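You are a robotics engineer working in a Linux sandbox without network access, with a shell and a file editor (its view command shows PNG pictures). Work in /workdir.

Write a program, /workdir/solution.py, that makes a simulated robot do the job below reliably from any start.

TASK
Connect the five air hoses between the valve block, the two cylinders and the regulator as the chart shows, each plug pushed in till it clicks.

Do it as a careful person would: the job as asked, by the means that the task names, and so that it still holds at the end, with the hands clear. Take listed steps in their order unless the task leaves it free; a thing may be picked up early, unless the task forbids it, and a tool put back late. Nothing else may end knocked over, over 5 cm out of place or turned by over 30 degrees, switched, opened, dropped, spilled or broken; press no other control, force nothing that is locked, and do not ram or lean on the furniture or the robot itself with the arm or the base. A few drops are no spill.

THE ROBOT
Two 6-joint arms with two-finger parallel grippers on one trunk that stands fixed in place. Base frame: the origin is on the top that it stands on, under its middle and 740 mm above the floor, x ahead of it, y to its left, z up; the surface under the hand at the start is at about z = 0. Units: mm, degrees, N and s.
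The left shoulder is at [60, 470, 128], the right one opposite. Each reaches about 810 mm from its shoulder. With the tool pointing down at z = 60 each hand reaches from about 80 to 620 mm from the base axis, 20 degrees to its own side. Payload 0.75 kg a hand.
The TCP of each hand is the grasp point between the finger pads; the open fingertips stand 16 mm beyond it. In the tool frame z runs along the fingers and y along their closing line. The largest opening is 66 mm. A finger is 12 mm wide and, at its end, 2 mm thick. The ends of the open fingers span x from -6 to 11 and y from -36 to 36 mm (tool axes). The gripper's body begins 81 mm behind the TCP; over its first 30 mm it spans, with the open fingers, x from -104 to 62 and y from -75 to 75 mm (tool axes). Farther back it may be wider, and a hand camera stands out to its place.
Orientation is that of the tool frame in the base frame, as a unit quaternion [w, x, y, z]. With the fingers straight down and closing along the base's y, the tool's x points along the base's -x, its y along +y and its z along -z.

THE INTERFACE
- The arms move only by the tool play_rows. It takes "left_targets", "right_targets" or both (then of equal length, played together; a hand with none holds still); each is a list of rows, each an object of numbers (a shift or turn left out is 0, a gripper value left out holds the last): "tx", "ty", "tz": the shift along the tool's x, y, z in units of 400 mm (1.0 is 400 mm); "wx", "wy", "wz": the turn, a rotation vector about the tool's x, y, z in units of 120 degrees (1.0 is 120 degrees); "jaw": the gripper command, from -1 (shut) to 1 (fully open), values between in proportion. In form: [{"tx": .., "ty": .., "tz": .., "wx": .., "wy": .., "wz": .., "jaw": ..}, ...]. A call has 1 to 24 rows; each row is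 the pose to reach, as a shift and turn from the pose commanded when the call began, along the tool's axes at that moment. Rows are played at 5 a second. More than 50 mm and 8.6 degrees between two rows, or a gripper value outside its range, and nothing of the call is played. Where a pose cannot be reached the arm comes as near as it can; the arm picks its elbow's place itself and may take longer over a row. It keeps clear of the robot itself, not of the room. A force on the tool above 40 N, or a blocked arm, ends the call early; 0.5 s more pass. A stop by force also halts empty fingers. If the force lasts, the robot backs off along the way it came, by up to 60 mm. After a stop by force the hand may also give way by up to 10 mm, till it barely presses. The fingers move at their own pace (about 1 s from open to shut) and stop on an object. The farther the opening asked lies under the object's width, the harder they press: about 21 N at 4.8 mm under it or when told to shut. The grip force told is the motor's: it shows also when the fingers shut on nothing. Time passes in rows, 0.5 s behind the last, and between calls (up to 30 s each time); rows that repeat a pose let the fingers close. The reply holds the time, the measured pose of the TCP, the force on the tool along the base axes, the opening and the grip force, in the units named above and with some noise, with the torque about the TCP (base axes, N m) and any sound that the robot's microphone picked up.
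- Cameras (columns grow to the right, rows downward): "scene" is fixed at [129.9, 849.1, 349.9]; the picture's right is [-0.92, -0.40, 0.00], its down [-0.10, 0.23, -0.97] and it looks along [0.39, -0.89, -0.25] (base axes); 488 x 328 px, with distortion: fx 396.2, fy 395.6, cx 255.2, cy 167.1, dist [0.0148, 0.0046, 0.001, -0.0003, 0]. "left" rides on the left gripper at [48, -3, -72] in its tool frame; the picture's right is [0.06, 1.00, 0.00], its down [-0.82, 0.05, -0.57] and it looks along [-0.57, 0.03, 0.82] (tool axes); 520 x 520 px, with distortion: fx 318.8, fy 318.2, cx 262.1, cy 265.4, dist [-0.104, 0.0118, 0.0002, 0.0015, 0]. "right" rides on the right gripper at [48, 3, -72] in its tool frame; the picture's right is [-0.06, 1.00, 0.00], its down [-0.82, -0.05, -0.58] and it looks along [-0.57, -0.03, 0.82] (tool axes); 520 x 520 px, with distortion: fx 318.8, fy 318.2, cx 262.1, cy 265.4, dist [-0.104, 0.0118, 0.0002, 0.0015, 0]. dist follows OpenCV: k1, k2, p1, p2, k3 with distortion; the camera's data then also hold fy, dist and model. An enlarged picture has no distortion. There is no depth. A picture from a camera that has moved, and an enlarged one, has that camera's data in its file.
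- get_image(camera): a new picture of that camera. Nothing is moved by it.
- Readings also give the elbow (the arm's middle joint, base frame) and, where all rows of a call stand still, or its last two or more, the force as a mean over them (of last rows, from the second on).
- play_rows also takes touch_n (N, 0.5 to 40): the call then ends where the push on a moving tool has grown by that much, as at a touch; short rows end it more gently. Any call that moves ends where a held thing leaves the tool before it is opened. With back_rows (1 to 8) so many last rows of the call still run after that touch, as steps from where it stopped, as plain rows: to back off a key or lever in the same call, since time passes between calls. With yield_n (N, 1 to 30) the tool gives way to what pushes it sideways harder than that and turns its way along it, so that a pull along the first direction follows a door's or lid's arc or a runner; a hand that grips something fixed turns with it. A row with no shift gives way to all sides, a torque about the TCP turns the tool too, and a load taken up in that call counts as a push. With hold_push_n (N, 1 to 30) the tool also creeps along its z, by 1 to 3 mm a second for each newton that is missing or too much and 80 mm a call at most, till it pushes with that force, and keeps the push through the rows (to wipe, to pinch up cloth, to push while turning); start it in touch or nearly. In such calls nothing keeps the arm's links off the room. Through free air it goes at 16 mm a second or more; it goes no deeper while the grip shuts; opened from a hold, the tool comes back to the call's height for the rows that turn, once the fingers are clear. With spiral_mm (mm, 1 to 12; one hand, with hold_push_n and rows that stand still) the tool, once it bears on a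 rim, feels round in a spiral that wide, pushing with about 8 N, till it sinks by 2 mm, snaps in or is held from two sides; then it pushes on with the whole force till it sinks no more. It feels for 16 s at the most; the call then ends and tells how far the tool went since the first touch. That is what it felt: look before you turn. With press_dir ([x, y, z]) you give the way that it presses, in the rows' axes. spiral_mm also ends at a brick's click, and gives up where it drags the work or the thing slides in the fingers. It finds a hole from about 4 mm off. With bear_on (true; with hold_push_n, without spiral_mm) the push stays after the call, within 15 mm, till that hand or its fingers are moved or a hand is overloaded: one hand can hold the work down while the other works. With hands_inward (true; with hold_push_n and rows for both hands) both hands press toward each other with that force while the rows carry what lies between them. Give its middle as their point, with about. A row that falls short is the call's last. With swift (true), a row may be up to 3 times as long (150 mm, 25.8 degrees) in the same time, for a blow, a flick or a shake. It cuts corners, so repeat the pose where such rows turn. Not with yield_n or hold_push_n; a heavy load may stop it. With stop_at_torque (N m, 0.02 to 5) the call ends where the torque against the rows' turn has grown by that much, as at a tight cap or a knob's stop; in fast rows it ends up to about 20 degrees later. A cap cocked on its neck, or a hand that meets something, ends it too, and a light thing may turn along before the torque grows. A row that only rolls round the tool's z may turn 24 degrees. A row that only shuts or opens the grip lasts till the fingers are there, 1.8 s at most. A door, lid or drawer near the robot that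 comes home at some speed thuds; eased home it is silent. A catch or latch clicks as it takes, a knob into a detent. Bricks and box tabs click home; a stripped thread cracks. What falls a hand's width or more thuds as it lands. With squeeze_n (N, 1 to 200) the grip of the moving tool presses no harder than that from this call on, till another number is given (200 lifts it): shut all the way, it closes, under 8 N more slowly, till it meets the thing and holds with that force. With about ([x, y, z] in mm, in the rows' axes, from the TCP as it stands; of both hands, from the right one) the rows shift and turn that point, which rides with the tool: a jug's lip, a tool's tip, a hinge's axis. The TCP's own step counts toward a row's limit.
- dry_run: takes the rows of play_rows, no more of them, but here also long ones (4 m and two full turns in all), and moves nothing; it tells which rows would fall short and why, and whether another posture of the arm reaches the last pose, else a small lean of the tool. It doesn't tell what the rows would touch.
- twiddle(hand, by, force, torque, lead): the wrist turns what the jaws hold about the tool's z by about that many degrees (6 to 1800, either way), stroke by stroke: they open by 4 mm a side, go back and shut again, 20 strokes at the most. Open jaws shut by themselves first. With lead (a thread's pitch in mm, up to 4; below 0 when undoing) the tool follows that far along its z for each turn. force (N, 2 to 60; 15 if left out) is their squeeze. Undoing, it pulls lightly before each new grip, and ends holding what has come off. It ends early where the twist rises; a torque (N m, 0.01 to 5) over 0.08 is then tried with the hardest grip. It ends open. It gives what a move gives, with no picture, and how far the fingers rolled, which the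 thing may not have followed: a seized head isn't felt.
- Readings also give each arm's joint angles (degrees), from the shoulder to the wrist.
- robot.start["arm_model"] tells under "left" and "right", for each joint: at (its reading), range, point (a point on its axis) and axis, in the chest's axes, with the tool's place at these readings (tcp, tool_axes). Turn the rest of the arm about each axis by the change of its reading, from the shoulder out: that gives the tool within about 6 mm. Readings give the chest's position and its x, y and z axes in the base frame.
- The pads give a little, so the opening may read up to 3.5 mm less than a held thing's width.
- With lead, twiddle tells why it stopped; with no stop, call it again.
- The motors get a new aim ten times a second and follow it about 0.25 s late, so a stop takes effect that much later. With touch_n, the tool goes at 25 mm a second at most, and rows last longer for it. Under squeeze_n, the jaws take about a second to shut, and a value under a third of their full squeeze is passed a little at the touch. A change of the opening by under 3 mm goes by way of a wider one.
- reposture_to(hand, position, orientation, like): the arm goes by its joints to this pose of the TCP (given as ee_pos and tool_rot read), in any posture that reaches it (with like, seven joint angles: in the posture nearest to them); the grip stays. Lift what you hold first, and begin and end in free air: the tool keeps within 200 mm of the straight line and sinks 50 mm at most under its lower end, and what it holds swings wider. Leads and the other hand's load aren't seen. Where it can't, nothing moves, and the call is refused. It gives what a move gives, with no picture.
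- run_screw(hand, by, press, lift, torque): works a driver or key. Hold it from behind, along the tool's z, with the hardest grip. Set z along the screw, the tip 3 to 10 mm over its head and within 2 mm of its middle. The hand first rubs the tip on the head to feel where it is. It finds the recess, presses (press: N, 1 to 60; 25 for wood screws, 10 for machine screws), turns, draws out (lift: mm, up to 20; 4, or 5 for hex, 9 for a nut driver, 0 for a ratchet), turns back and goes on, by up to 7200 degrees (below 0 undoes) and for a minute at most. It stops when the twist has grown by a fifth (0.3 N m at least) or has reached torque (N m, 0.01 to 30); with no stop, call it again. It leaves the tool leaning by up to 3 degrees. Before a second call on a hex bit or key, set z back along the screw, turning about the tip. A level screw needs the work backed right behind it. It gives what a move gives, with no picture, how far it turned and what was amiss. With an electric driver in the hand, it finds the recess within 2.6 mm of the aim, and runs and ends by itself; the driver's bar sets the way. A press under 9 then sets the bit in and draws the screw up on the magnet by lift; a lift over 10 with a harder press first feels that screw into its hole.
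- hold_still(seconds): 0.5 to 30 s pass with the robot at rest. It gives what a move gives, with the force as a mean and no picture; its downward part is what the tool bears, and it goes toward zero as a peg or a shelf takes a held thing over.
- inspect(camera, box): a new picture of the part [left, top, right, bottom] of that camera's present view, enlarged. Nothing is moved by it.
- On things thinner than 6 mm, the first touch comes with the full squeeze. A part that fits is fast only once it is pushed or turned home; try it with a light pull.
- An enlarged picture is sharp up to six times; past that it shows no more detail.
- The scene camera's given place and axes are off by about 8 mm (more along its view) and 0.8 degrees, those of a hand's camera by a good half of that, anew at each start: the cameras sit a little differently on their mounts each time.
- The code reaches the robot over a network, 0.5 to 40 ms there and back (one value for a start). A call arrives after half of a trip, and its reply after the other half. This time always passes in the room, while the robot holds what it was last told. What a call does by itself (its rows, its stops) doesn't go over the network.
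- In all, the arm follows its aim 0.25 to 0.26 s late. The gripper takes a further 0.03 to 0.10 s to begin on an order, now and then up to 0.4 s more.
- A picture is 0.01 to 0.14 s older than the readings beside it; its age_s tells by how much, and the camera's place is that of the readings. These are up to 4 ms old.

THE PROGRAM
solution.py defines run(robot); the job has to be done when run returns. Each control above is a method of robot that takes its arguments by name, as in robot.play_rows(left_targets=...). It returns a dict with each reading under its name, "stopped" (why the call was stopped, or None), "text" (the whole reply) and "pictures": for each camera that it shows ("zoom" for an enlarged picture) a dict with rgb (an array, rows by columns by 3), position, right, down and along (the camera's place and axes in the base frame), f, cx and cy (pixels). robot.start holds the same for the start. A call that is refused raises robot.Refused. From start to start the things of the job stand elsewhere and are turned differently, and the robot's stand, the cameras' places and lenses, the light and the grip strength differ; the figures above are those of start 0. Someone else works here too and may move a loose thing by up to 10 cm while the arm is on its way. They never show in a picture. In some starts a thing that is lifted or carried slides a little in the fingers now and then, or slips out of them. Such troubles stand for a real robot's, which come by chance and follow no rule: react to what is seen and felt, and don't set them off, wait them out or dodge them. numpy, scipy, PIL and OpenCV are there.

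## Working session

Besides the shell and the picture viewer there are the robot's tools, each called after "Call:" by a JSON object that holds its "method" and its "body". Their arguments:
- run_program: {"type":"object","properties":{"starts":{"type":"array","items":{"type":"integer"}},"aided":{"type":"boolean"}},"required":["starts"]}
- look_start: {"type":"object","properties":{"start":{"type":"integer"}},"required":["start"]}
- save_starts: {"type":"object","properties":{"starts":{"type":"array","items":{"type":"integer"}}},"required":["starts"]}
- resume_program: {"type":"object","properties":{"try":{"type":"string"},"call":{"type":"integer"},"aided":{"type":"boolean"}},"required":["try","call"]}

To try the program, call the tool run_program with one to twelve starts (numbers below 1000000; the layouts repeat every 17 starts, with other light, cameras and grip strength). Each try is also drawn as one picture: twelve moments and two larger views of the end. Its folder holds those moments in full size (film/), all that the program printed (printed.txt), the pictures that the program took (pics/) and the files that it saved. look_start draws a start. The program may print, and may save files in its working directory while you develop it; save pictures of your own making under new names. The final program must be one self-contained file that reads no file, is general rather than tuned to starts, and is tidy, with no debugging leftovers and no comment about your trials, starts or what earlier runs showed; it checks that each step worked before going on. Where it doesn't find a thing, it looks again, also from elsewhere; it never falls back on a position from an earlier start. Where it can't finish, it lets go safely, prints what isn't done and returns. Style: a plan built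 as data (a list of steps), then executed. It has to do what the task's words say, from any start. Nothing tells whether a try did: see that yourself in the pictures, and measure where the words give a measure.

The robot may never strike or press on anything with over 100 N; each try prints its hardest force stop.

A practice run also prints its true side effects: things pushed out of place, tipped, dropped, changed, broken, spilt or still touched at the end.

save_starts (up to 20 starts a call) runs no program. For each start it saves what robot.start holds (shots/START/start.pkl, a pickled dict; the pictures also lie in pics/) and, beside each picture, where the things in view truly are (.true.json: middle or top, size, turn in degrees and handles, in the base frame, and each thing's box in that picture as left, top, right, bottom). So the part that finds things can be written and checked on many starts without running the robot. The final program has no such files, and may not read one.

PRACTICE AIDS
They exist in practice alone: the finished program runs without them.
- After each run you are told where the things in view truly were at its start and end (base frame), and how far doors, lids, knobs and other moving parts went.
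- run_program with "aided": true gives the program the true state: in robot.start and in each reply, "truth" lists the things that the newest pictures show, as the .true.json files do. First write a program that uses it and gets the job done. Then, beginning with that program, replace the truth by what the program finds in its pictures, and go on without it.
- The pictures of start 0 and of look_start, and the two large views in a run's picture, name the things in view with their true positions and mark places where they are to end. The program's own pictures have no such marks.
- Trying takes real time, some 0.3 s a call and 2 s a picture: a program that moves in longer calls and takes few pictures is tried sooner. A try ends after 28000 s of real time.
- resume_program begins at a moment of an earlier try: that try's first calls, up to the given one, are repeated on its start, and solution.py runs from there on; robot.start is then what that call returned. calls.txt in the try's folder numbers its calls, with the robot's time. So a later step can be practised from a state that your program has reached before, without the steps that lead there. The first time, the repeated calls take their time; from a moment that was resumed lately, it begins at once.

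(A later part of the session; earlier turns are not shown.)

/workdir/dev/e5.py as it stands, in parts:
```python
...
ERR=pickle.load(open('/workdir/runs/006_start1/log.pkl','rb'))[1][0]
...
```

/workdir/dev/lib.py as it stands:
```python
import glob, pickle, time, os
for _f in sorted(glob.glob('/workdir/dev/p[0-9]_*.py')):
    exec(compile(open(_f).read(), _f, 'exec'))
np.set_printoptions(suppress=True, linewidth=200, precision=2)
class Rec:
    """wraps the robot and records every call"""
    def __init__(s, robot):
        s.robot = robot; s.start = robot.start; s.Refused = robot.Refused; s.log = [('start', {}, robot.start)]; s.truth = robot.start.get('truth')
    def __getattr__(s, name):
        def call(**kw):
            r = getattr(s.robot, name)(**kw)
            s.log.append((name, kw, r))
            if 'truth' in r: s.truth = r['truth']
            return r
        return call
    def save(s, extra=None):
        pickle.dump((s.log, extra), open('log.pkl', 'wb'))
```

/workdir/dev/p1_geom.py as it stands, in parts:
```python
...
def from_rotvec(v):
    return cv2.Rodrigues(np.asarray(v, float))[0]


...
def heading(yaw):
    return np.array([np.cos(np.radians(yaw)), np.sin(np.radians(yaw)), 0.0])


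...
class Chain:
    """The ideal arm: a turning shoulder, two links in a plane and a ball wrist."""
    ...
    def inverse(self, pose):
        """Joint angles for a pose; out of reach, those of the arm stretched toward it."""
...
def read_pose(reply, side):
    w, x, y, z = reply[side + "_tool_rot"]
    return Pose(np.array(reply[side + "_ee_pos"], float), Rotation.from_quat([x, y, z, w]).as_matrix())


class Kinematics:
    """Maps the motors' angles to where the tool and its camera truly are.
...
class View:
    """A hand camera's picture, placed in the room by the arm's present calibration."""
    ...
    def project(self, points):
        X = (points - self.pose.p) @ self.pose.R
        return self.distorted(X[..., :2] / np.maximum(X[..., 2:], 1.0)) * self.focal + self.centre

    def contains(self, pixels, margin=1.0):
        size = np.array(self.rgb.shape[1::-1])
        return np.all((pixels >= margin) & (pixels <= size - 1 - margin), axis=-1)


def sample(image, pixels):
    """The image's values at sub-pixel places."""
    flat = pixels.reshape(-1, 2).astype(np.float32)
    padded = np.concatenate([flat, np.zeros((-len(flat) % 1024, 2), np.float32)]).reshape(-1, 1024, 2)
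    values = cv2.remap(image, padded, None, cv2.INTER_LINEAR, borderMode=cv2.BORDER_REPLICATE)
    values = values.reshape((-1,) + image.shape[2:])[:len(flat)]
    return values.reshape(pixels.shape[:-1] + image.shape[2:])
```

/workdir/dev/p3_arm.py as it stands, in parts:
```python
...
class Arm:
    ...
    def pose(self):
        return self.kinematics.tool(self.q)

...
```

```bash
cd /workdir; cat > /tmp/t.py <<'EOF'
import sys; sys.path.insert(0,'/workdir/dev')
from lib import *
L,(ERR,)=pickle.load(open('/workdir/runs/007_start1/log.pkl','rb'))
st=L[0][2]; C=Chain(st,'left'); aim=read_pose(st,'left'); out=[]
for n,kw,r in L:
    if n=='play_rows' and 'left_targets' in kw:
        t=kw['left_targets'][-1]
        aim=Pose(aim.p+aim.R@np.array([t['tx'],t['ty'],t['tz']])*400,aim.R@from_rotvec(np.radians(np.array([t['wx'],t['wy'],t['wz']])*120)))
        q=C.inverse(read_pose(r,'left'))
        if 35<r['time_s']<48: print(r['time_s'],np.degrees(q).round(),np.degrees(q-C.inverse(aim)),r['left_ee_pos'],r['left_force'],r['left_grip_width'])
EOF
python3 /tmp/t.py; ls runs/007_start1/film
```

```text
35.4 [-40.  21.  92.  26.  47. -55.] [ 0.1   0.88  0.53 -0.07 -0.03 -0.46] [456.8, 223.7, 126.3] [2.1, -1.0, -4.5] 27.7
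37.6 [-58.  38.  63.  14.  72. -62.] [-0.   -0.39  0.35 -0.07 -0.2  -0.01] [365.6, 60.5, 119.3] [-5.5, 9.9, -2.2] 27.7
39.5 [-52.  35.  84.  14.  33. -25.] [-0.14 -0.4  -0.54  0.27  0.58 -0.66] [405.3, 63.9, 58.0] [0.0, 0.2, 4.1] 27.7
40.2 [-52.  35.  84.  14.  32. -25.] [-0.18 -0.37 -0.37  0.32  0.23 -0.69] [404.9, 63.5, 57.2] [0.1, -1.8, 3.1] 27.7
42.0 [-52.  39.  87.  17.  26. -28.] [-0.13 -0.54 -0.35 -0.15  0.31 -0.15] [405.0, 63.9, 18.1] [0.5, -0.7, 5.6] 27.7
43.3 [-52.  39.  87.  17.  27. -28.] [ 0.35 -0.51 -0.39 -0.42  0.48  0.41] [408.0, 67.0, 17.7] [-3.4, 3.5, 6.8] 15.5
44.4 [-52.  34.  84.  14.  33. -25.] [ 0.23  1.02  0.7   0.19 -0.51 -0.32] [407.4, 65.3, 63.2] [0.7, -1.1, -5.2] 15.5
46.3 [-47.  31.  93.  30.  32. -72.] [-0.02  1.15 -0.58 -0.72  0.1   0.42] [438.1, 146.5, 55.0] [6.4, -7.0, -3.4] 15.5
00_0s.png
01_5s.png
02_10s.png
03_22s.png
04_27s.png
05_34s.png
06_40s.png
07_46s.png
08_54s.png
09_66s.png
10_88s.png
11_91s.png
```

View /workdir/runs/007_start1/film.png

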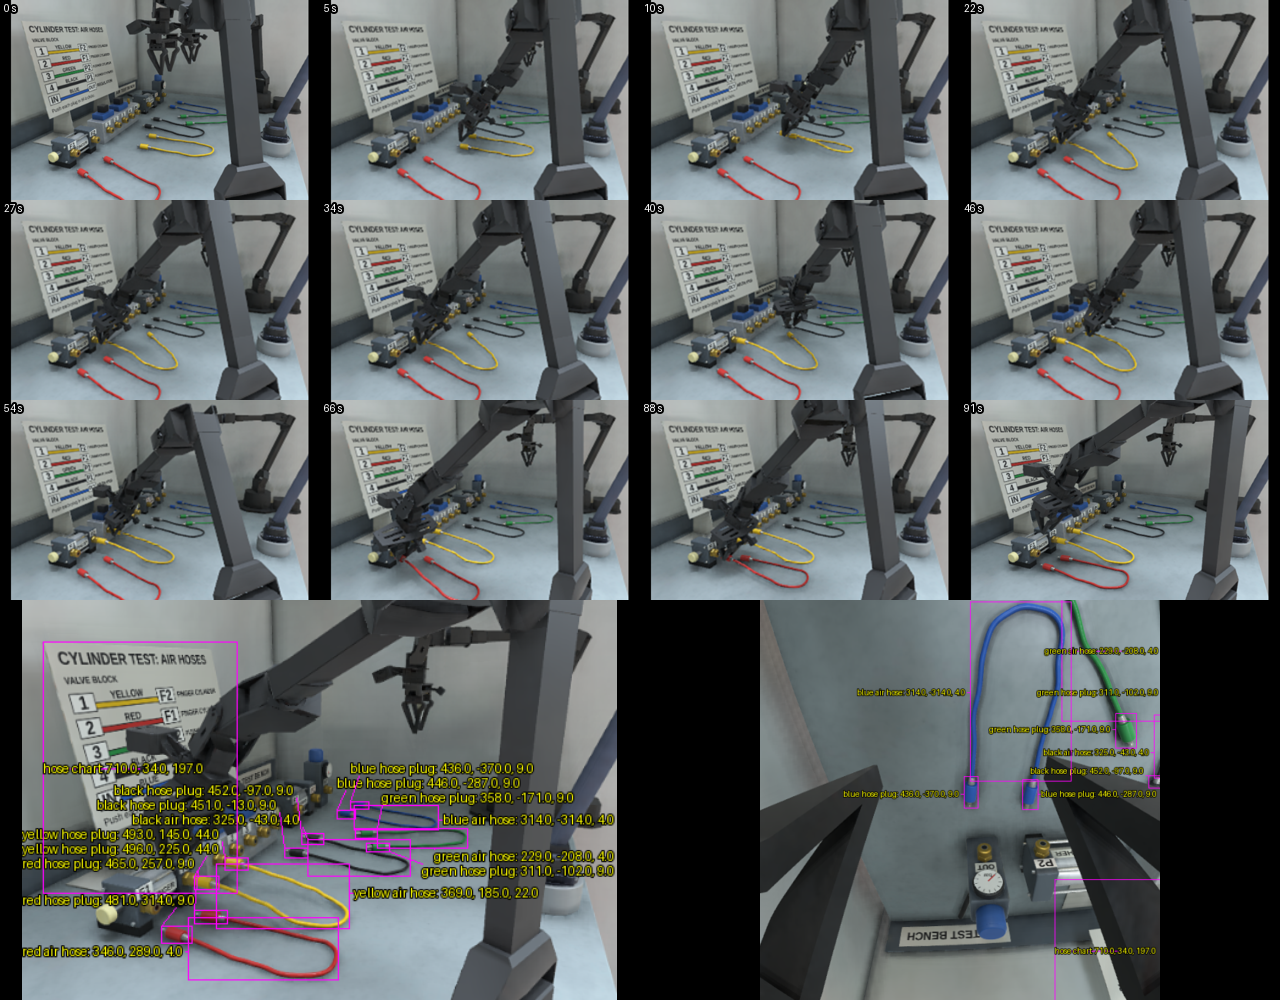

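```bash
cd /workdir; cat > /tmp/t.py <<'EOF'
import sys; sys.path.insert(0,'/workdir/dev')
from lib import *
L,(ERR,)=pickle.load(open('/workdir/runs/006_start1/log.pkl','rb'))
K={s:Kinematics(L[0][2],s) for s in SIDES}
for s in K: K[s].error=ERR[s]
L4=pickle.load(open('/workdir/runs/004_start1/log.pkl','rb'))
V=[View(e['r']['pictures'][e['cam']],K[e['cam']]) for e in L4 if e['kind']=='pic' and not e['tag']]
b=ERR['bench']; o=np.array([b[0],b[1],0])
boxes=[(20,84,-128,128,0,82),(30,74,42,108,82,102),(40,66,62,88,102,128),(20,72,165,285,0,82),(20,72,-330,-200,0,82),(20,66,-423,-377,0,130),(26,60,-417,-383,130,160)]
def draw(v):
    im=cv2.resize(v.rgb,None,fx=2,fy=2,interpolation=cv2.INTER_CUBIC)
    for x0,x1,y0,y1,z0,z1 in boxes:
        c=np.array([[x,y,z] for x in (x0,x1) for y in (y0,y1) for z in (z0,z1)])+o
        for i in range(8):
            for j in (1,2,4):
                if not i&j:
                    p=v.project(c[i]+np.linspace(0,1,8)[:,None]*(c[i+j]-c[i]))
                    if v.contains(p,-50).all(): cv2.polylines(im,[np.round(p*2+0.5).astype(np.int32)],False,(255,0,255),1)
    return np.rot90(im[500:1040,240:800],2)
def best(t,high):
    t=o+t; ok=[v for v in V if np.abs(v.project(t)-[262,370]).max()<60]
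    return max(ok,key=lambda v:high*v.pose.p[2])
ims=[draw(best(np.array(t),h)) for h in (1,-1) for t in ([40,225,50],[40,70,70],[40,-385,80])]
cv2.imwrite('/workdir/v/m.png',np.vstack([np.hstack(ims[:3]),np.hstack(ims[3:])])[:,:,::-1])
# plug profile from the top zoom
z=[r for n,k,r in L if n=='inspect'][0]; v=View(z['pictures']['zoom'],K['left'])
a=heading(5); l=heading(95); c=np.array([391,148,8.5])
ss=np.arange(-32,32,0.1); im=sample(v.rgb,v.project(c+ss[:,None,None]*a+np.arange(-12,12,0.1)[None,:,None]*l))
for s in range(-30,31,5): cv2.line(im,(0,int((s+32)*10)),(20 if s else 40,int((s+32)*10)),(255,0,255),1)
print(v.pose.p); cv2.imwrite('/workdir/v/p.png',np.rot90(im,1)[:,:,::-1])
y=(im[...,0].astype(int)-im[...,2]>40)
w=y.sum(1)/10; print([(round(s,1),x) for s,x in zip(ss[::10],w[::10])]); print(ss[w>10].min(),ss[w>10].max(), ss[(w>3)&(ss<-20)].max())
EOF
python3 /tmp/t.py | sed 's/np.float64//g'
```

```text
[385.14 141.81 146.17]
[((-32.0), (5.8)), ((-31.0), (5.8)), ((-30.0), (5.8)), ((-29.0), (5.8)), ((-28.0), (5.8)), ((-27.0), (5.7)), ((-26.0), (5.7)), ((-25.0), (0.0)), ((-24.0), (0.0)), ((-23.0), (0.0)), ((-22.0), (0.0)), ((-21.0), (0.0)), ((-20.0), (0.0)), ((-19.0), (0.0)), ((-18.0), (0.0)), ((-17.0), (0.0)), ((-16.0), (0.0)), ((-15.0), (14.5)), ((-14.0), (16.7)), ((-13.0), (16.7)), ((-12.0), (16.7)), ((-11.0), (16.7)), ((-10.0), (16.7)), ((-9.0), (16.7)), ((-8.0), (16.7)), ((-7.0), (16.7)), ((-6.0), (16.7)), ((-5.0), (16.7)), ((-4.0), (16.7)), ((-3.0), (16.8)), ((-2.0), (16.8)), ((-1.0), (16.7)), ((0.0), (15.9)), ((1.0), (16.8)), ((2.0), (16.8)), ((3.0), (16.7)), ((4.0), (16.7)), ((5.0), (16.7)), ((6.0), (16.7)), ((7.0), (16.7)), ((8.0), (16.7)), ((9.0), (16.7)), ((10.0), (16.7)), ((11.0), (16.5)), ((12.0), (11.8)), ((13.0), (0.0)), ((14.0), (0.0)), ((15.0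), (0.0)), ((16.0), (0.0)), ((17.0), (0.0)), ((18.0), (0.0)), ((19.0), (0.0)), ((20.0), (0.0)), ((21.0), (0.0)), ((22.0), (0.0)), ((23.0), (0.0)), ((24.0), (0.0)), ((25.0), (0.0)), ((26.0), (0.0)), ((27.0), (0.0)), ((28.0), (0.0)), ((29.0), (0.0)), ((30.0), (0.0)), ((31.0), (0.0))]
-15.199999999999761 12.100000000000627 -25.299999999999905
```

View /workdir/v/m.png

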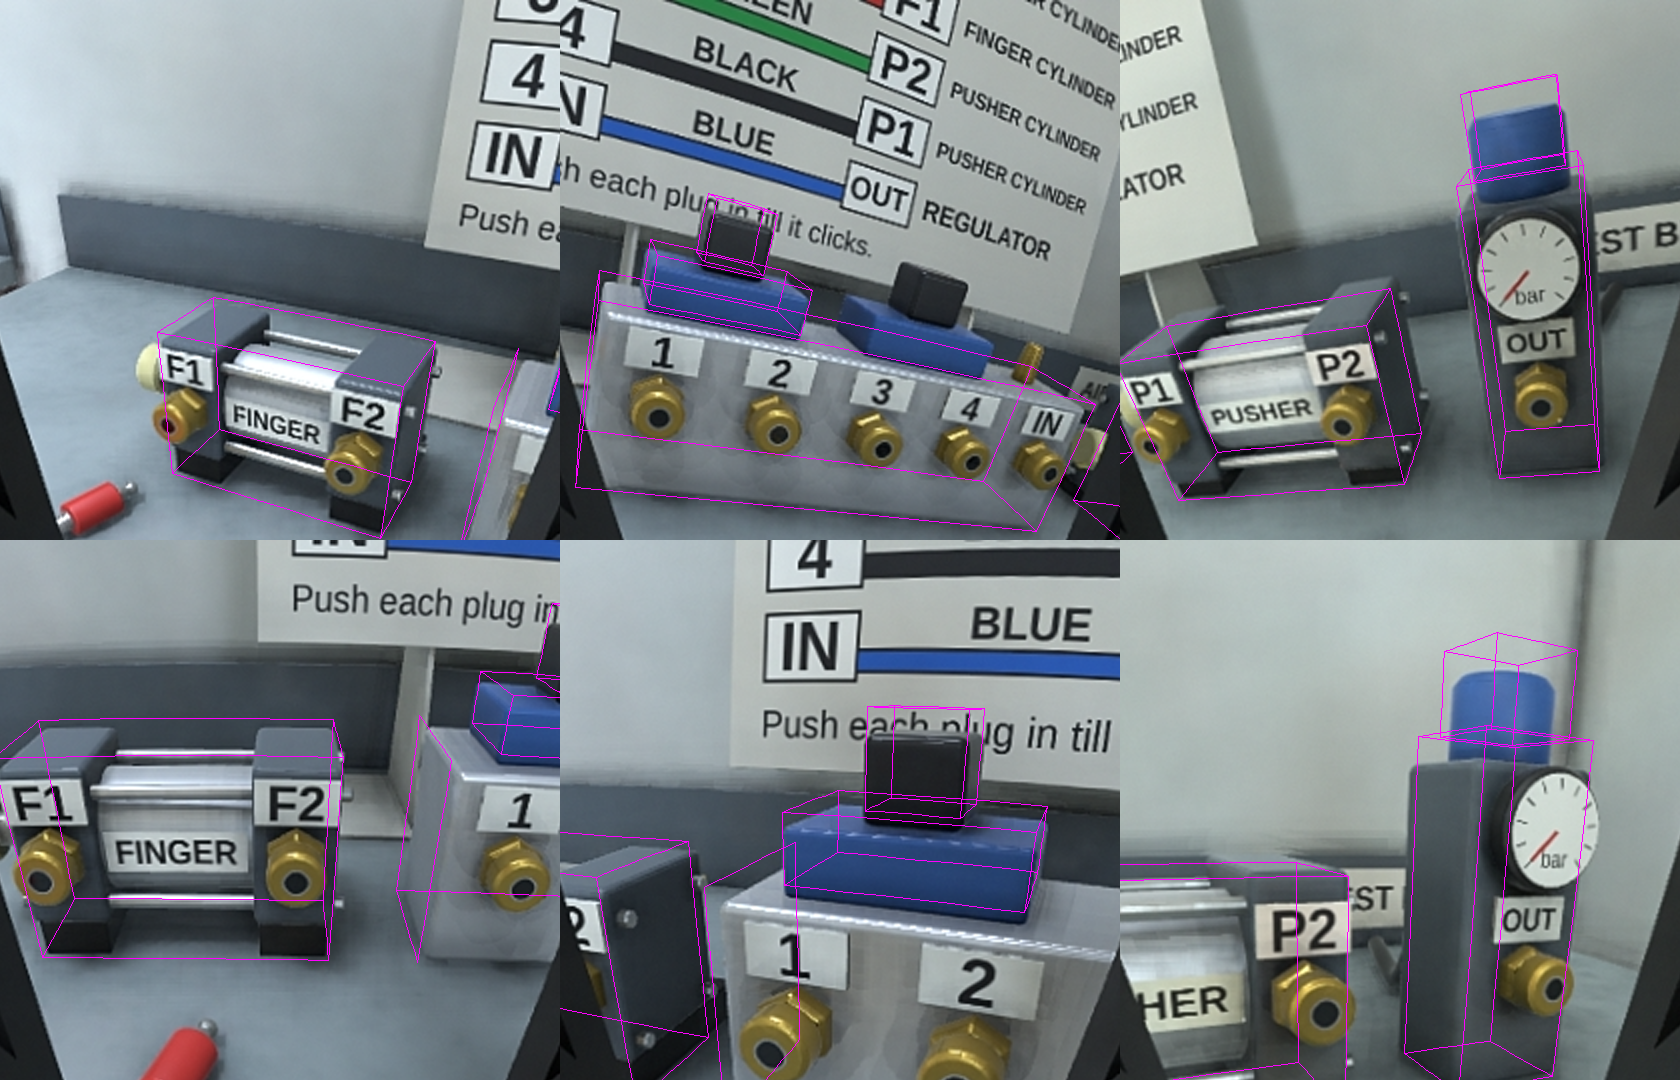

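View /workdir/v/p.png

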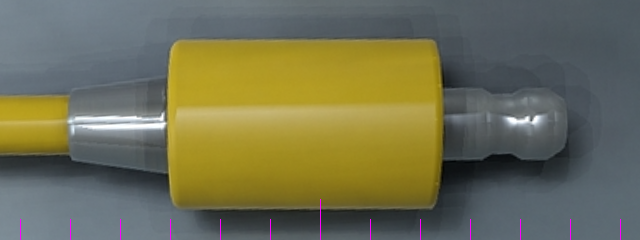

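Call:
{"method": "save_starts", "body": {"starts": [17,18,19,20,21,22,23,24,25,26,27,28,29,30,31,32,33,34,35,36]}}

```text
shots/17: start.pkl, pics/000_scene.true.json, pics/000_right.true.json, pics/000_left.true.json
shots/18: start.pkl, pics/000_scene.true.json, pics/000_right.true.json, pics/000_left.true.json
shots/19: start.pkl, pics/000_scene.true.json, pics/000_right.true.json, pics/000_left.true.json
shots/20: start.pkl, pics/000_scene.true.json, pics/000_right.true.json, pics/000_left.true.json
shots/21: start.pkl, pics/000_scene.true.json, pics/000_right.true.json, pics/000_left.true.json
shots/22: start.pkl, pics/000_scene.true.json, pics/000_right.true.json, pics/000_left.true.json
shots/23: start.pkl, pics/000_scene.true.json, pics/000_right.true.json, pics/000_left.true.json
shots/24: start.pkl, pics/000_scene.true.json, pics/000_right.true.json, pics/000_left.true.json
shots/25: start.pkl, pics/000_scene.true.json, pics/000_right.true.json, pics/000_left.true.json
shots/26: start.pkl, pics/000_scene.true.json, pics/000_right.true.json, pics/000_left.true.json
shots/27: start.pkl, pics/000_scene.true.json, pics/000_right.true.json, pics/000_left.true.json
shots/28: start.pkl, pics/000_scene.true.json, pics/000_right.true.json, pics/000_left.true.json
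shots/29: start.pkl, pics/000_scene.true.json, pics/000_right.true.json, pics/000_left.true.json
shots/30: start.pkl, pics/000_scene.true.json, pics/000_right.true.json, pics/000_left.true.json
shots/31: start.pkl, pics/000_scene.true.json, pics/000_right.true.json, pics/000_left.true.json
shots/32: start.pkl, pics/000_scene.true.json, pics/000_right.true.json, pics/000_left.true.json
shots/33: start.pkl, pics/000_scene.true.json, pics/000_right.true.json, pics/000_left.true.json
shots/34: start.pkl, pics/000_scene.true.json, pics/000_right.true.json, pics/000_left.true.json
shots/35: start.pkl, pics/000_scene.true.json, pics/000_right.true.json, pics/000_left.true.json
shots/36: start.pkl, pics/000_scene.true.json, pics/000_right.true.json, pics/000_left.true.json
```

```bash
cd /workdir; cat > /tmp/t.py <<'EOF'
import sys; sys.path.insert(0,'/workdir/dev')
from lib import *
import json
S={c:[] for c in list(CHART)+['table','finger']}; crops={c:[] for c in CHART}
for s in range(37):
    st=pickle.load(open(f'/workdir/shots/{s}/start.pkl','rb'))
    for side in SIDES:
        rgb=st['pictures'][side]['rgb']; T=json.load(open(f'/workdir/shots/{s}/pics/000_{side}.true.json'))['things']
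        tab=np.median(rgb[:200].reshape(-1,3),0); S['table'].append(tab); S['finger'].append(np.median(rgb[300:330,10:60].reshape(-1,3),0)/tab)
        for t in T:
            if 'plug' in t['name'] and 'box' in t:
                l,tp,r,b=t['box']; u,v=(l+r)//2,(tp+b)//2
                if min(u,v)<25 or u>495 or v>200: continue
                c=t['name'].split()[0]; S[c].append(np.median(rgb[v-3:v+4,u-3:u+4].reshape(-1,3),0)/tab); crops[c].append(rgb[v-25:v+25,u-25:u+25])
for c,v in S.items():
    v=np.array(v); print(c,len(v),'mean level',np.percentile(v.mean(1),[0,10,50,90,100]),'chroma lo',np.percentile(v/v.sum(1)[:,None],4,axis=0),'med',np.median(v/v.sum(1)[:,None],0),'hi',np.percentile(v/v.sum(1)[:,None],96,axis=0))
cv2.imwrite('/workdir/v/m.png',np.vstack([np.hstack(c[:26]) for c in crops.values()])[:,:,::-1])
print([ (pickle.load(open(f'/workdir/shots/{s}/start.pkl','rb'))['pictures']['left']['f']) for s in range(17,37,4)])
EOF
python3 /tmp/t.py
```

```text
yellow 71 mean level [0.77 0.92 1.01 1.09 1.22] chroma lo [0.45 0.39 0.09] med [0.5  0.4  0.11] hi [0.51 0.41 0.16]
red 17 mean level [0.6  0.69 0.74 0.79 0.82] chroma lo [0.51 0.19 0.16] med [0.61 0.2  0.19] hi [0.64 0.28 0.21]
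green 77 mean level [0.24 0.58 0.68 0.8  0.86] chroma lo [0.2  0.42 0.27] med [0.23 0.49 0.28] hi [0.28 0.52 0.3 ]
black 14 mean level [0.27 0.3  0.33 0.52 0.58] chroma lo [0.34 0.32 0.32] med [0.35 0.33 0.33] hi [0.35 0.33 0.33]
blue 40 mean level [0.6  0.75 0.81 0.9  0.95] chroma lo [0.17 0.29 0.41] med [0.18 0.29 0.52] hi [0.28 0.32 0.54]
table 74 mean level [125.67 142.87 159.   181.83 202.33] chroma lo [0.31 0.33 0.31] med [0.33 0.34 0.33] hi [0.35 0.34 0.35]
finger 74 mean level [0.16 0.2  0.25 0.3  0.46] chroma lo [0.34 0.33 0.31] med [0.35 0.33 0.32] hi [0.36 0.34 0.33]Traceback (most recent call last):
  File "/tmp/t.py", line 17, in <module>
    cv2.imwrite('/workdir/v/m.png',np.vstack([np.hstack(c[:26]) for c in crops.values()])[:,:,::-1])
                                   ~~~~~~~~~^^^^^^^^^^^^^^^^^^^^^^^^^^^^^^^^^^^^^^^^^^^^^
    return _nx.concatenate(arrs, 0, dtype=dtype, casting=casting)
           ~~~~~~~~~~~~~~~^^^^^^^^^^^^^^^^^^^^^^^^^^^^^^^^^^^^^^^
ValueError: all the input array dimensions except for the concatenation axis must match exactly, but along dimension 1, the array at index 0 has size 1300 and the array at index 1 has size 850
```

View /workdir/v/m.png

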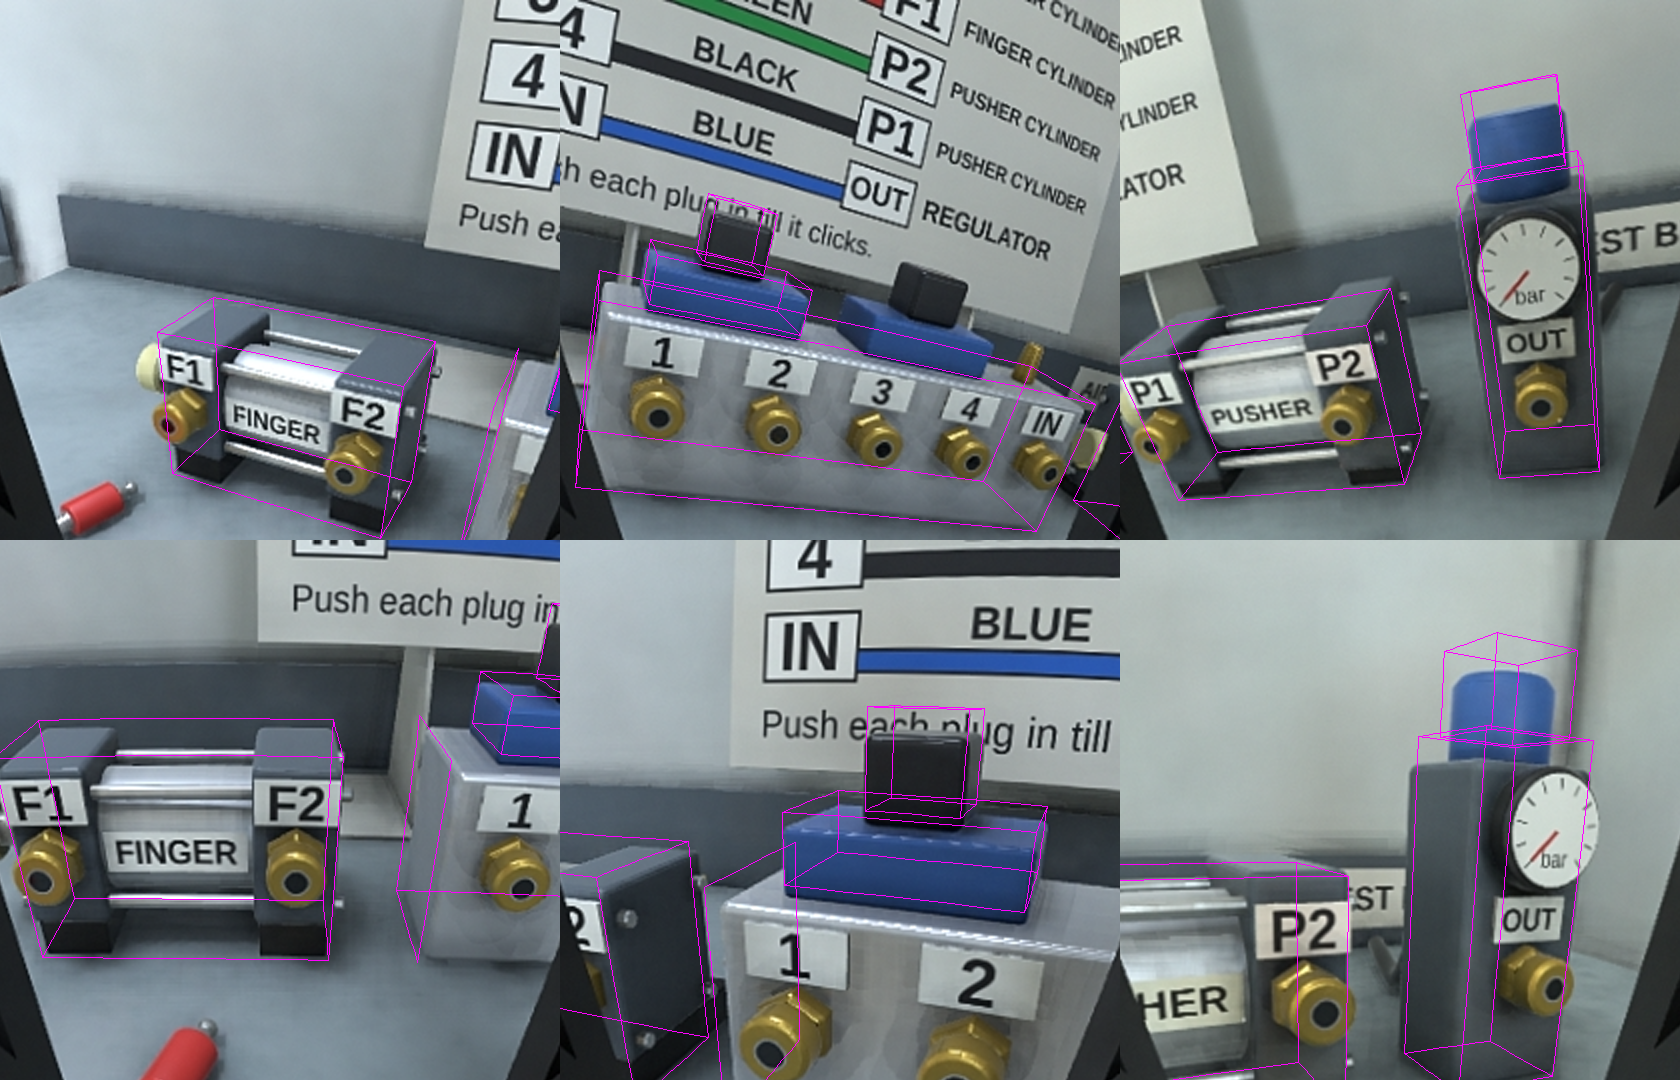

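```bash
cd /workdir; ls; ls dev runs; cat dev/p1_geom.py
```

```text
dev
pics
runs
shots
solution.py
start0
v
dev:
__pycache__
ba1.py
ba2.py
ba3.py
base0.py
cam.py
e1.py
e2.py
e3.py
e4.py
e5.py
feat.pkl
feat.py
feat2.pkl
kin.py
kin2.py
lib.py
mont.py
p1_geom.py
p2_calib.py
p3_arm.py

runs:
002_start1
003_start0
004_start0
004_start1
004_start2
005_start2
006_start1
007_start1
"""Connects the five air hoses of the cylinder test bench as its chart shows."""
from collections import namedtuple

import cv2
import numpy as np
from scipy.spatial.transform import Rotation

# ---------------------------------------------------------------- the things of the job (mm)

CHART = {"yellow": ("1", "F2"), "red": ("2", "F1"), "green": ("3", "P2"),
         "black": ("4", "P1"), "blue": ("IN", "OUT")}
# The ports stand in one row on the bench: each one's place along it, leftward from port 3.
PORT_ROW = {"F1": 270.0, "F2": 180.0, "1": 100.0, "2": 50.0, "3": 0.0, "4": -50.0,
            "IN": -100.0, "P1": -215.0, "P2": -315.0, "OUT": -400.0}
PORT_HEIGHT = 45.0
HOLE_WIDTH = 8.0

SIDES = {"left": 1.0, "right": -1.0}
UP = np.array([0.0, 0.0, 1.0])


# ---------------------------------------------------------------- geometry

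Pose = namedtuple("Pose", "p R")


def unit(v):
    return v / np.linalg.norm(v, axis=-1, keepdims=True)


def turn(axis, angle):
    """Rotation matrices about the x, y or z axis (0, 1, 2) by angles in radians."""
    angle = np.asarray(angle, float)
    i, j = (axis + 1) % 3, (axis + 2) % 3
    R = np.zeros(angle.shape + (3, 3))
    R[..., axis, axis] = 1.0
    R[..., i, i] = R[..., j, j] = np.cos(angle)
    R[..., j, i] = np.sin(angle)
    R[..., i, j] = -R[..., j, i]
    return R


def from_rotvec(v):
    return cv2.Rodrigues(np.asarray(v, float))[0]


def to_rotvec(R):
    return Rotation.from_matrix(R).as_rotvec()


def tool_axes(yaw, pitch, roll=0.0):
    """Fingers down, leaning ahead by pitch, rolled about the heading, which is yaw (degrees)."""
    yaw, pitch, roll = np.radians([yaw, pitch, roll])
    return turn(2, yaw) @ turn(0, roll) @ turn(1, np.pi - pitch)


def heading(yaw):
    return np.array([np.cos(np.radians(yaw)), np.sin(np.radians(yaw)), 0.0])


def yaw_of(v):
    return float(np.degrees(np.arctan2(v[1], v[0])))


def wrap(degrees):
    return (degrees + 180.0) % 360.0 - 180.0


def blend(a, b, share):
    return Pose(a.p + (b.p - a.p) * share, a.R @ from_rotvec(to_rotvec(a.R.T @ b.R) * share))


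def robust_fit(residuals, x, step, rounds, priors=0, first_scale=30.0):
    """Gauss-Newton with outliers fading out; the first `priors` residuals always count fully."""
    x = np.array(x, float)
    for i in range(rounds):
        r = residuals(x)
        J = np.array([residuals(x + d) - r for d in np.eye(len(x)) * step]).T / step
        weight = 1.0 / (1.0 + (r / max(2.5, first_scale * 0.5 ** i)) ** 2)
        weight[:priors] = 1.0
        x -= np.linalg.solve(J.T @ (J * weight[:, None]), J.T @ (weight * r))
    return x


class Chain:
    """The ideal arm: a turning shoulder, two links in a plane and a ball wrist."""

    def __init__(self, start, side):
        model = start["arm_model"][side]
        points = np.array(model["point"])
        self.shoulder = points[1] + np.array(start["chest position"])
        self.upper = np.linalg.norm(points[3] - points[1])
        self.fore = np.linalg.norm(points[5] - points[3])
        self.hand = np.linalg.norm(np.array(model["tcp"]) - points[5])

    def forward(self, q):
        upper = turn(2, q[..., 0]) @ turn(1, q[..., 1])
        fore = upper @ turn(1, q[..., 2])
        R = fore @ turn(2, q[..., 3]) @ turn(1, q[..., 4]) @ turn(2, q[..., 5])
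        reach = upper[..., 2] * self.upper + fore[..., 2] * self.fore + R[..., 2] * self.hand
        return Pose(self.shoulder + reach, R)

    def inverse(self, pose):
        """Joint angles for a pose; out of reach, those of the arm stretched toward it."""
        wrist = pose.p - pose.R[:, 2] * self.hand - self.shoulder
        span, a, b = np.linalg.norm(wrist), self.upper, self.fore
        swing = np.arctan2(wrist[1], wrist[0])
        elbow = np.arccos(np.clip((span ** 2 - a * a - b * b) / (2 * a * b), -1, 1))
        lean = np.arccos(wrist[2] / span) - np.arctan2(b * np.sin(elbow), a + b * np.cos(elbow))
        W = (turn(2, swing) @ turn(1, lean + elbow)).T @ pose.R
        return np.array([swing, lean, elbow, np.arctan2(W[1, 2], W[0, 2]),
                         np.arccos(np.clip(W[2, 2], -1, 1)), np.arctan2(W[2, 1], -W[2, 0])])

    def jacobian(self, q):
        swung = turn(2, q[0])
        upper = swung @ turn(1, q[1])
        fore = upper @ turn(1, q[2])
        rolled = fore @ turn(2, q[3])
        hand = rolled @ turn(1, q[4])
        elbow = upper[:, 2] * self.upper
        wrist = elbow + fore[:, 2] * self.fore
        axes = np.array([UP, swung[:, 1], swung[:, 1], fore[:, 2], rolled[:, 1], hand[:, 2]])
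        points = np.array([0 * UP, 0 * UP, elbow, wrist, wrist, wrist])
        return np.vstack([np.cross(axes, wrist + hand[:, 2] * self.hand - points).T, axes.T])


def given_camera_pose(picture):
    u, _, vt = np.linalg.svd(np.array([picture[k] for k in ("right", "down", "along")], float).T)
    return Pose(np.array(picture["position"], float), u @ vt)


def read_pose(reply, side):
    w, x, y, z = reply[side + "_tool_rot"]
    return Pose(np.array(reply[side + "_ee_pos"], float), Rotation.from_quat([x, y, z, w]).as_matrix())


class Kinematics:
    """Maps the motors' angles to where the tool and its camera truly are.

    `error` holds the joints' zero errors, the shift and tilt of the arm's foot, and the shift
    and tilt of the camera on its mount (mm and degrees); SPREAD is how large they may be.
    """
    SPREAD = np.array([0.8, 0.8, 0.8, 3.0, 3.0, 3.0] + [6.0, 4.0, 3.0] + [0.4] * 3 + [5.0] * 3 + [0.5] * 3)

    def __init__(self, start, side):
        self.chain = Chain(start, side)
        tool, camera = read_pose(start, side), given_camera_pose(start["pictures"][side])
        self.mount = Pose(tool.R.T @ (camera.p - tool.p), tool.R.T @ camera.R)
        self.error = np.zeros(18)

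    def tool(self, q, error=None):
        error = self.error if error is None else error
        p, R = self.chain.forward(q + np.radians(error[:6]))
        tilt, foot = from_rotvec(np.radians(error[9:12])), self.chain.shoulder
        return Pose((p - foot) @ tilt.T + foot + error[6:9], tilt @ R)

    def joints(self, pose):
        tilt, foot = from_rotvec(np.radians(self.error[9:12])), self.chain.shoulder
        ideal = Pose((pose.p - foot - self.error[6:9]) @ tilt + foot, tilt.T @ pose.R)
        return self.chain.inverse(ideal) - np.radians(self.error[:6])

    def camera_on_tool(self, error=None):
        error = self.error if error is None else error
        return Pose(self.mount.p + error[12:15], from_rotvec(np.radians(error[15:])) @ self.mount.R)

    def camera(self, q, error=None):
        tool, mount = self.tool(q, error), self.camera_on_tool(error)
        return Pose(tool.p + tool.R @ mount.p, tool.R @ mount.R)

    def joints_of_picture(self, picture):
        camera = given_camera_pose(picture)
        R = camera.R @ self.mount.R.T
        return self.chain.inverse(Pose(camera.p - R @ self.mount.p, R))


class View:
    """A hand camera's picture, placed in the room by the arm's present calibration."""

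    def __init__(self, picture, kinematics):
        self.rgb = picture["rgb"]
        self.kinematics = kinematics
        self.q = kinematics.joints_of_picture(picture)
        self.focal = np.array([picture["f"], picture.get("fy", picture["f"])], float)
        self.centre = np.array([picture["cx"], picture["cy"]], float)
        self.dist = np.array(picture.get("dist", np.zeros(5)), float)
        self.place()

    def place(self):
        self.pose = self.kinematics.camera(self.q)
        self.tool = self.kinematics.tool(self.q)

    def distorted(self, n):
        k1, k2, p1, p2, k3 = self.dist
        x, y = n[..., 0], n[..., 1]
        r2 = np.minimum(x * x + y * y, 2.5)
        radial = 1 + r2 * (k1 + r2 * (k2 + r2 * k3))
        return np.stack([x * radial + 2 * p1 * x * y + p2 * (r2 + 2 * x * x),
                         y * radial + p1 * (r2 + 2 * y * y) + 2 * p2 * x * y], -1)

    def slopes(self, pixels):
        """The undistorted x/z and y/z of the pixels' rays, in the camera's own axes."""
        seen = (np.asarray(pixels, float) - self.centre) / self.focal
        n = seen.copy()
        for _ in range(12):
            n += seen - self.distorted(n)
        return n

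    def rays(self, pixels):
        n = self.slopes(pixels)
        return np.concatenate([n, np.ones(n.shape[:-1] + (1,))], -1) @ self.pose.R.T

    def on_level(self, pixels, z):
        rays = self.rays(pixels)
        return self.pose.p + rays * ((z - self.pose.p[2]) / np.minimum(rays[..., 2:], -1e-3))

    def depth(self, points):
        return (points - self.pose.p) @ self.pose.R[:, 2]

    def project(self, points):
        X = (points - self.pose.p) @ self.pose.R
        return self.distorted(X[..., :2] / np.maximum(X[..., 2:], 1.0)) * self.focal + self.centre

    def contains(self, pixels, margin=1.0):
        size = np.array(self.rgb.shape[1::-1])
        return np.all((pixels >= margin) & (pixels <= size - 1 - margin), axis=-1)


def sample(image, pixels):
    """The image's values at sub-pixel places."""
    flat = pixels.reshape(-1, 2).astype(np.float32)
    padded = np.concatenate([flat, np.zeros((-len(flat) % 1024, 2), np.float32)]).reshape(-1, 1024, 2)
    values = cv2.remap(image, padded, None, cv2.INTER_LINEAR, borderMode=cv2.BORDER_REPLICATE)
    values = values.reshape((-1,) + image.shape[2:])[:len(flat)]
    return values.reshape(pixels.shape[:-1] + image.shape[2:])
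```

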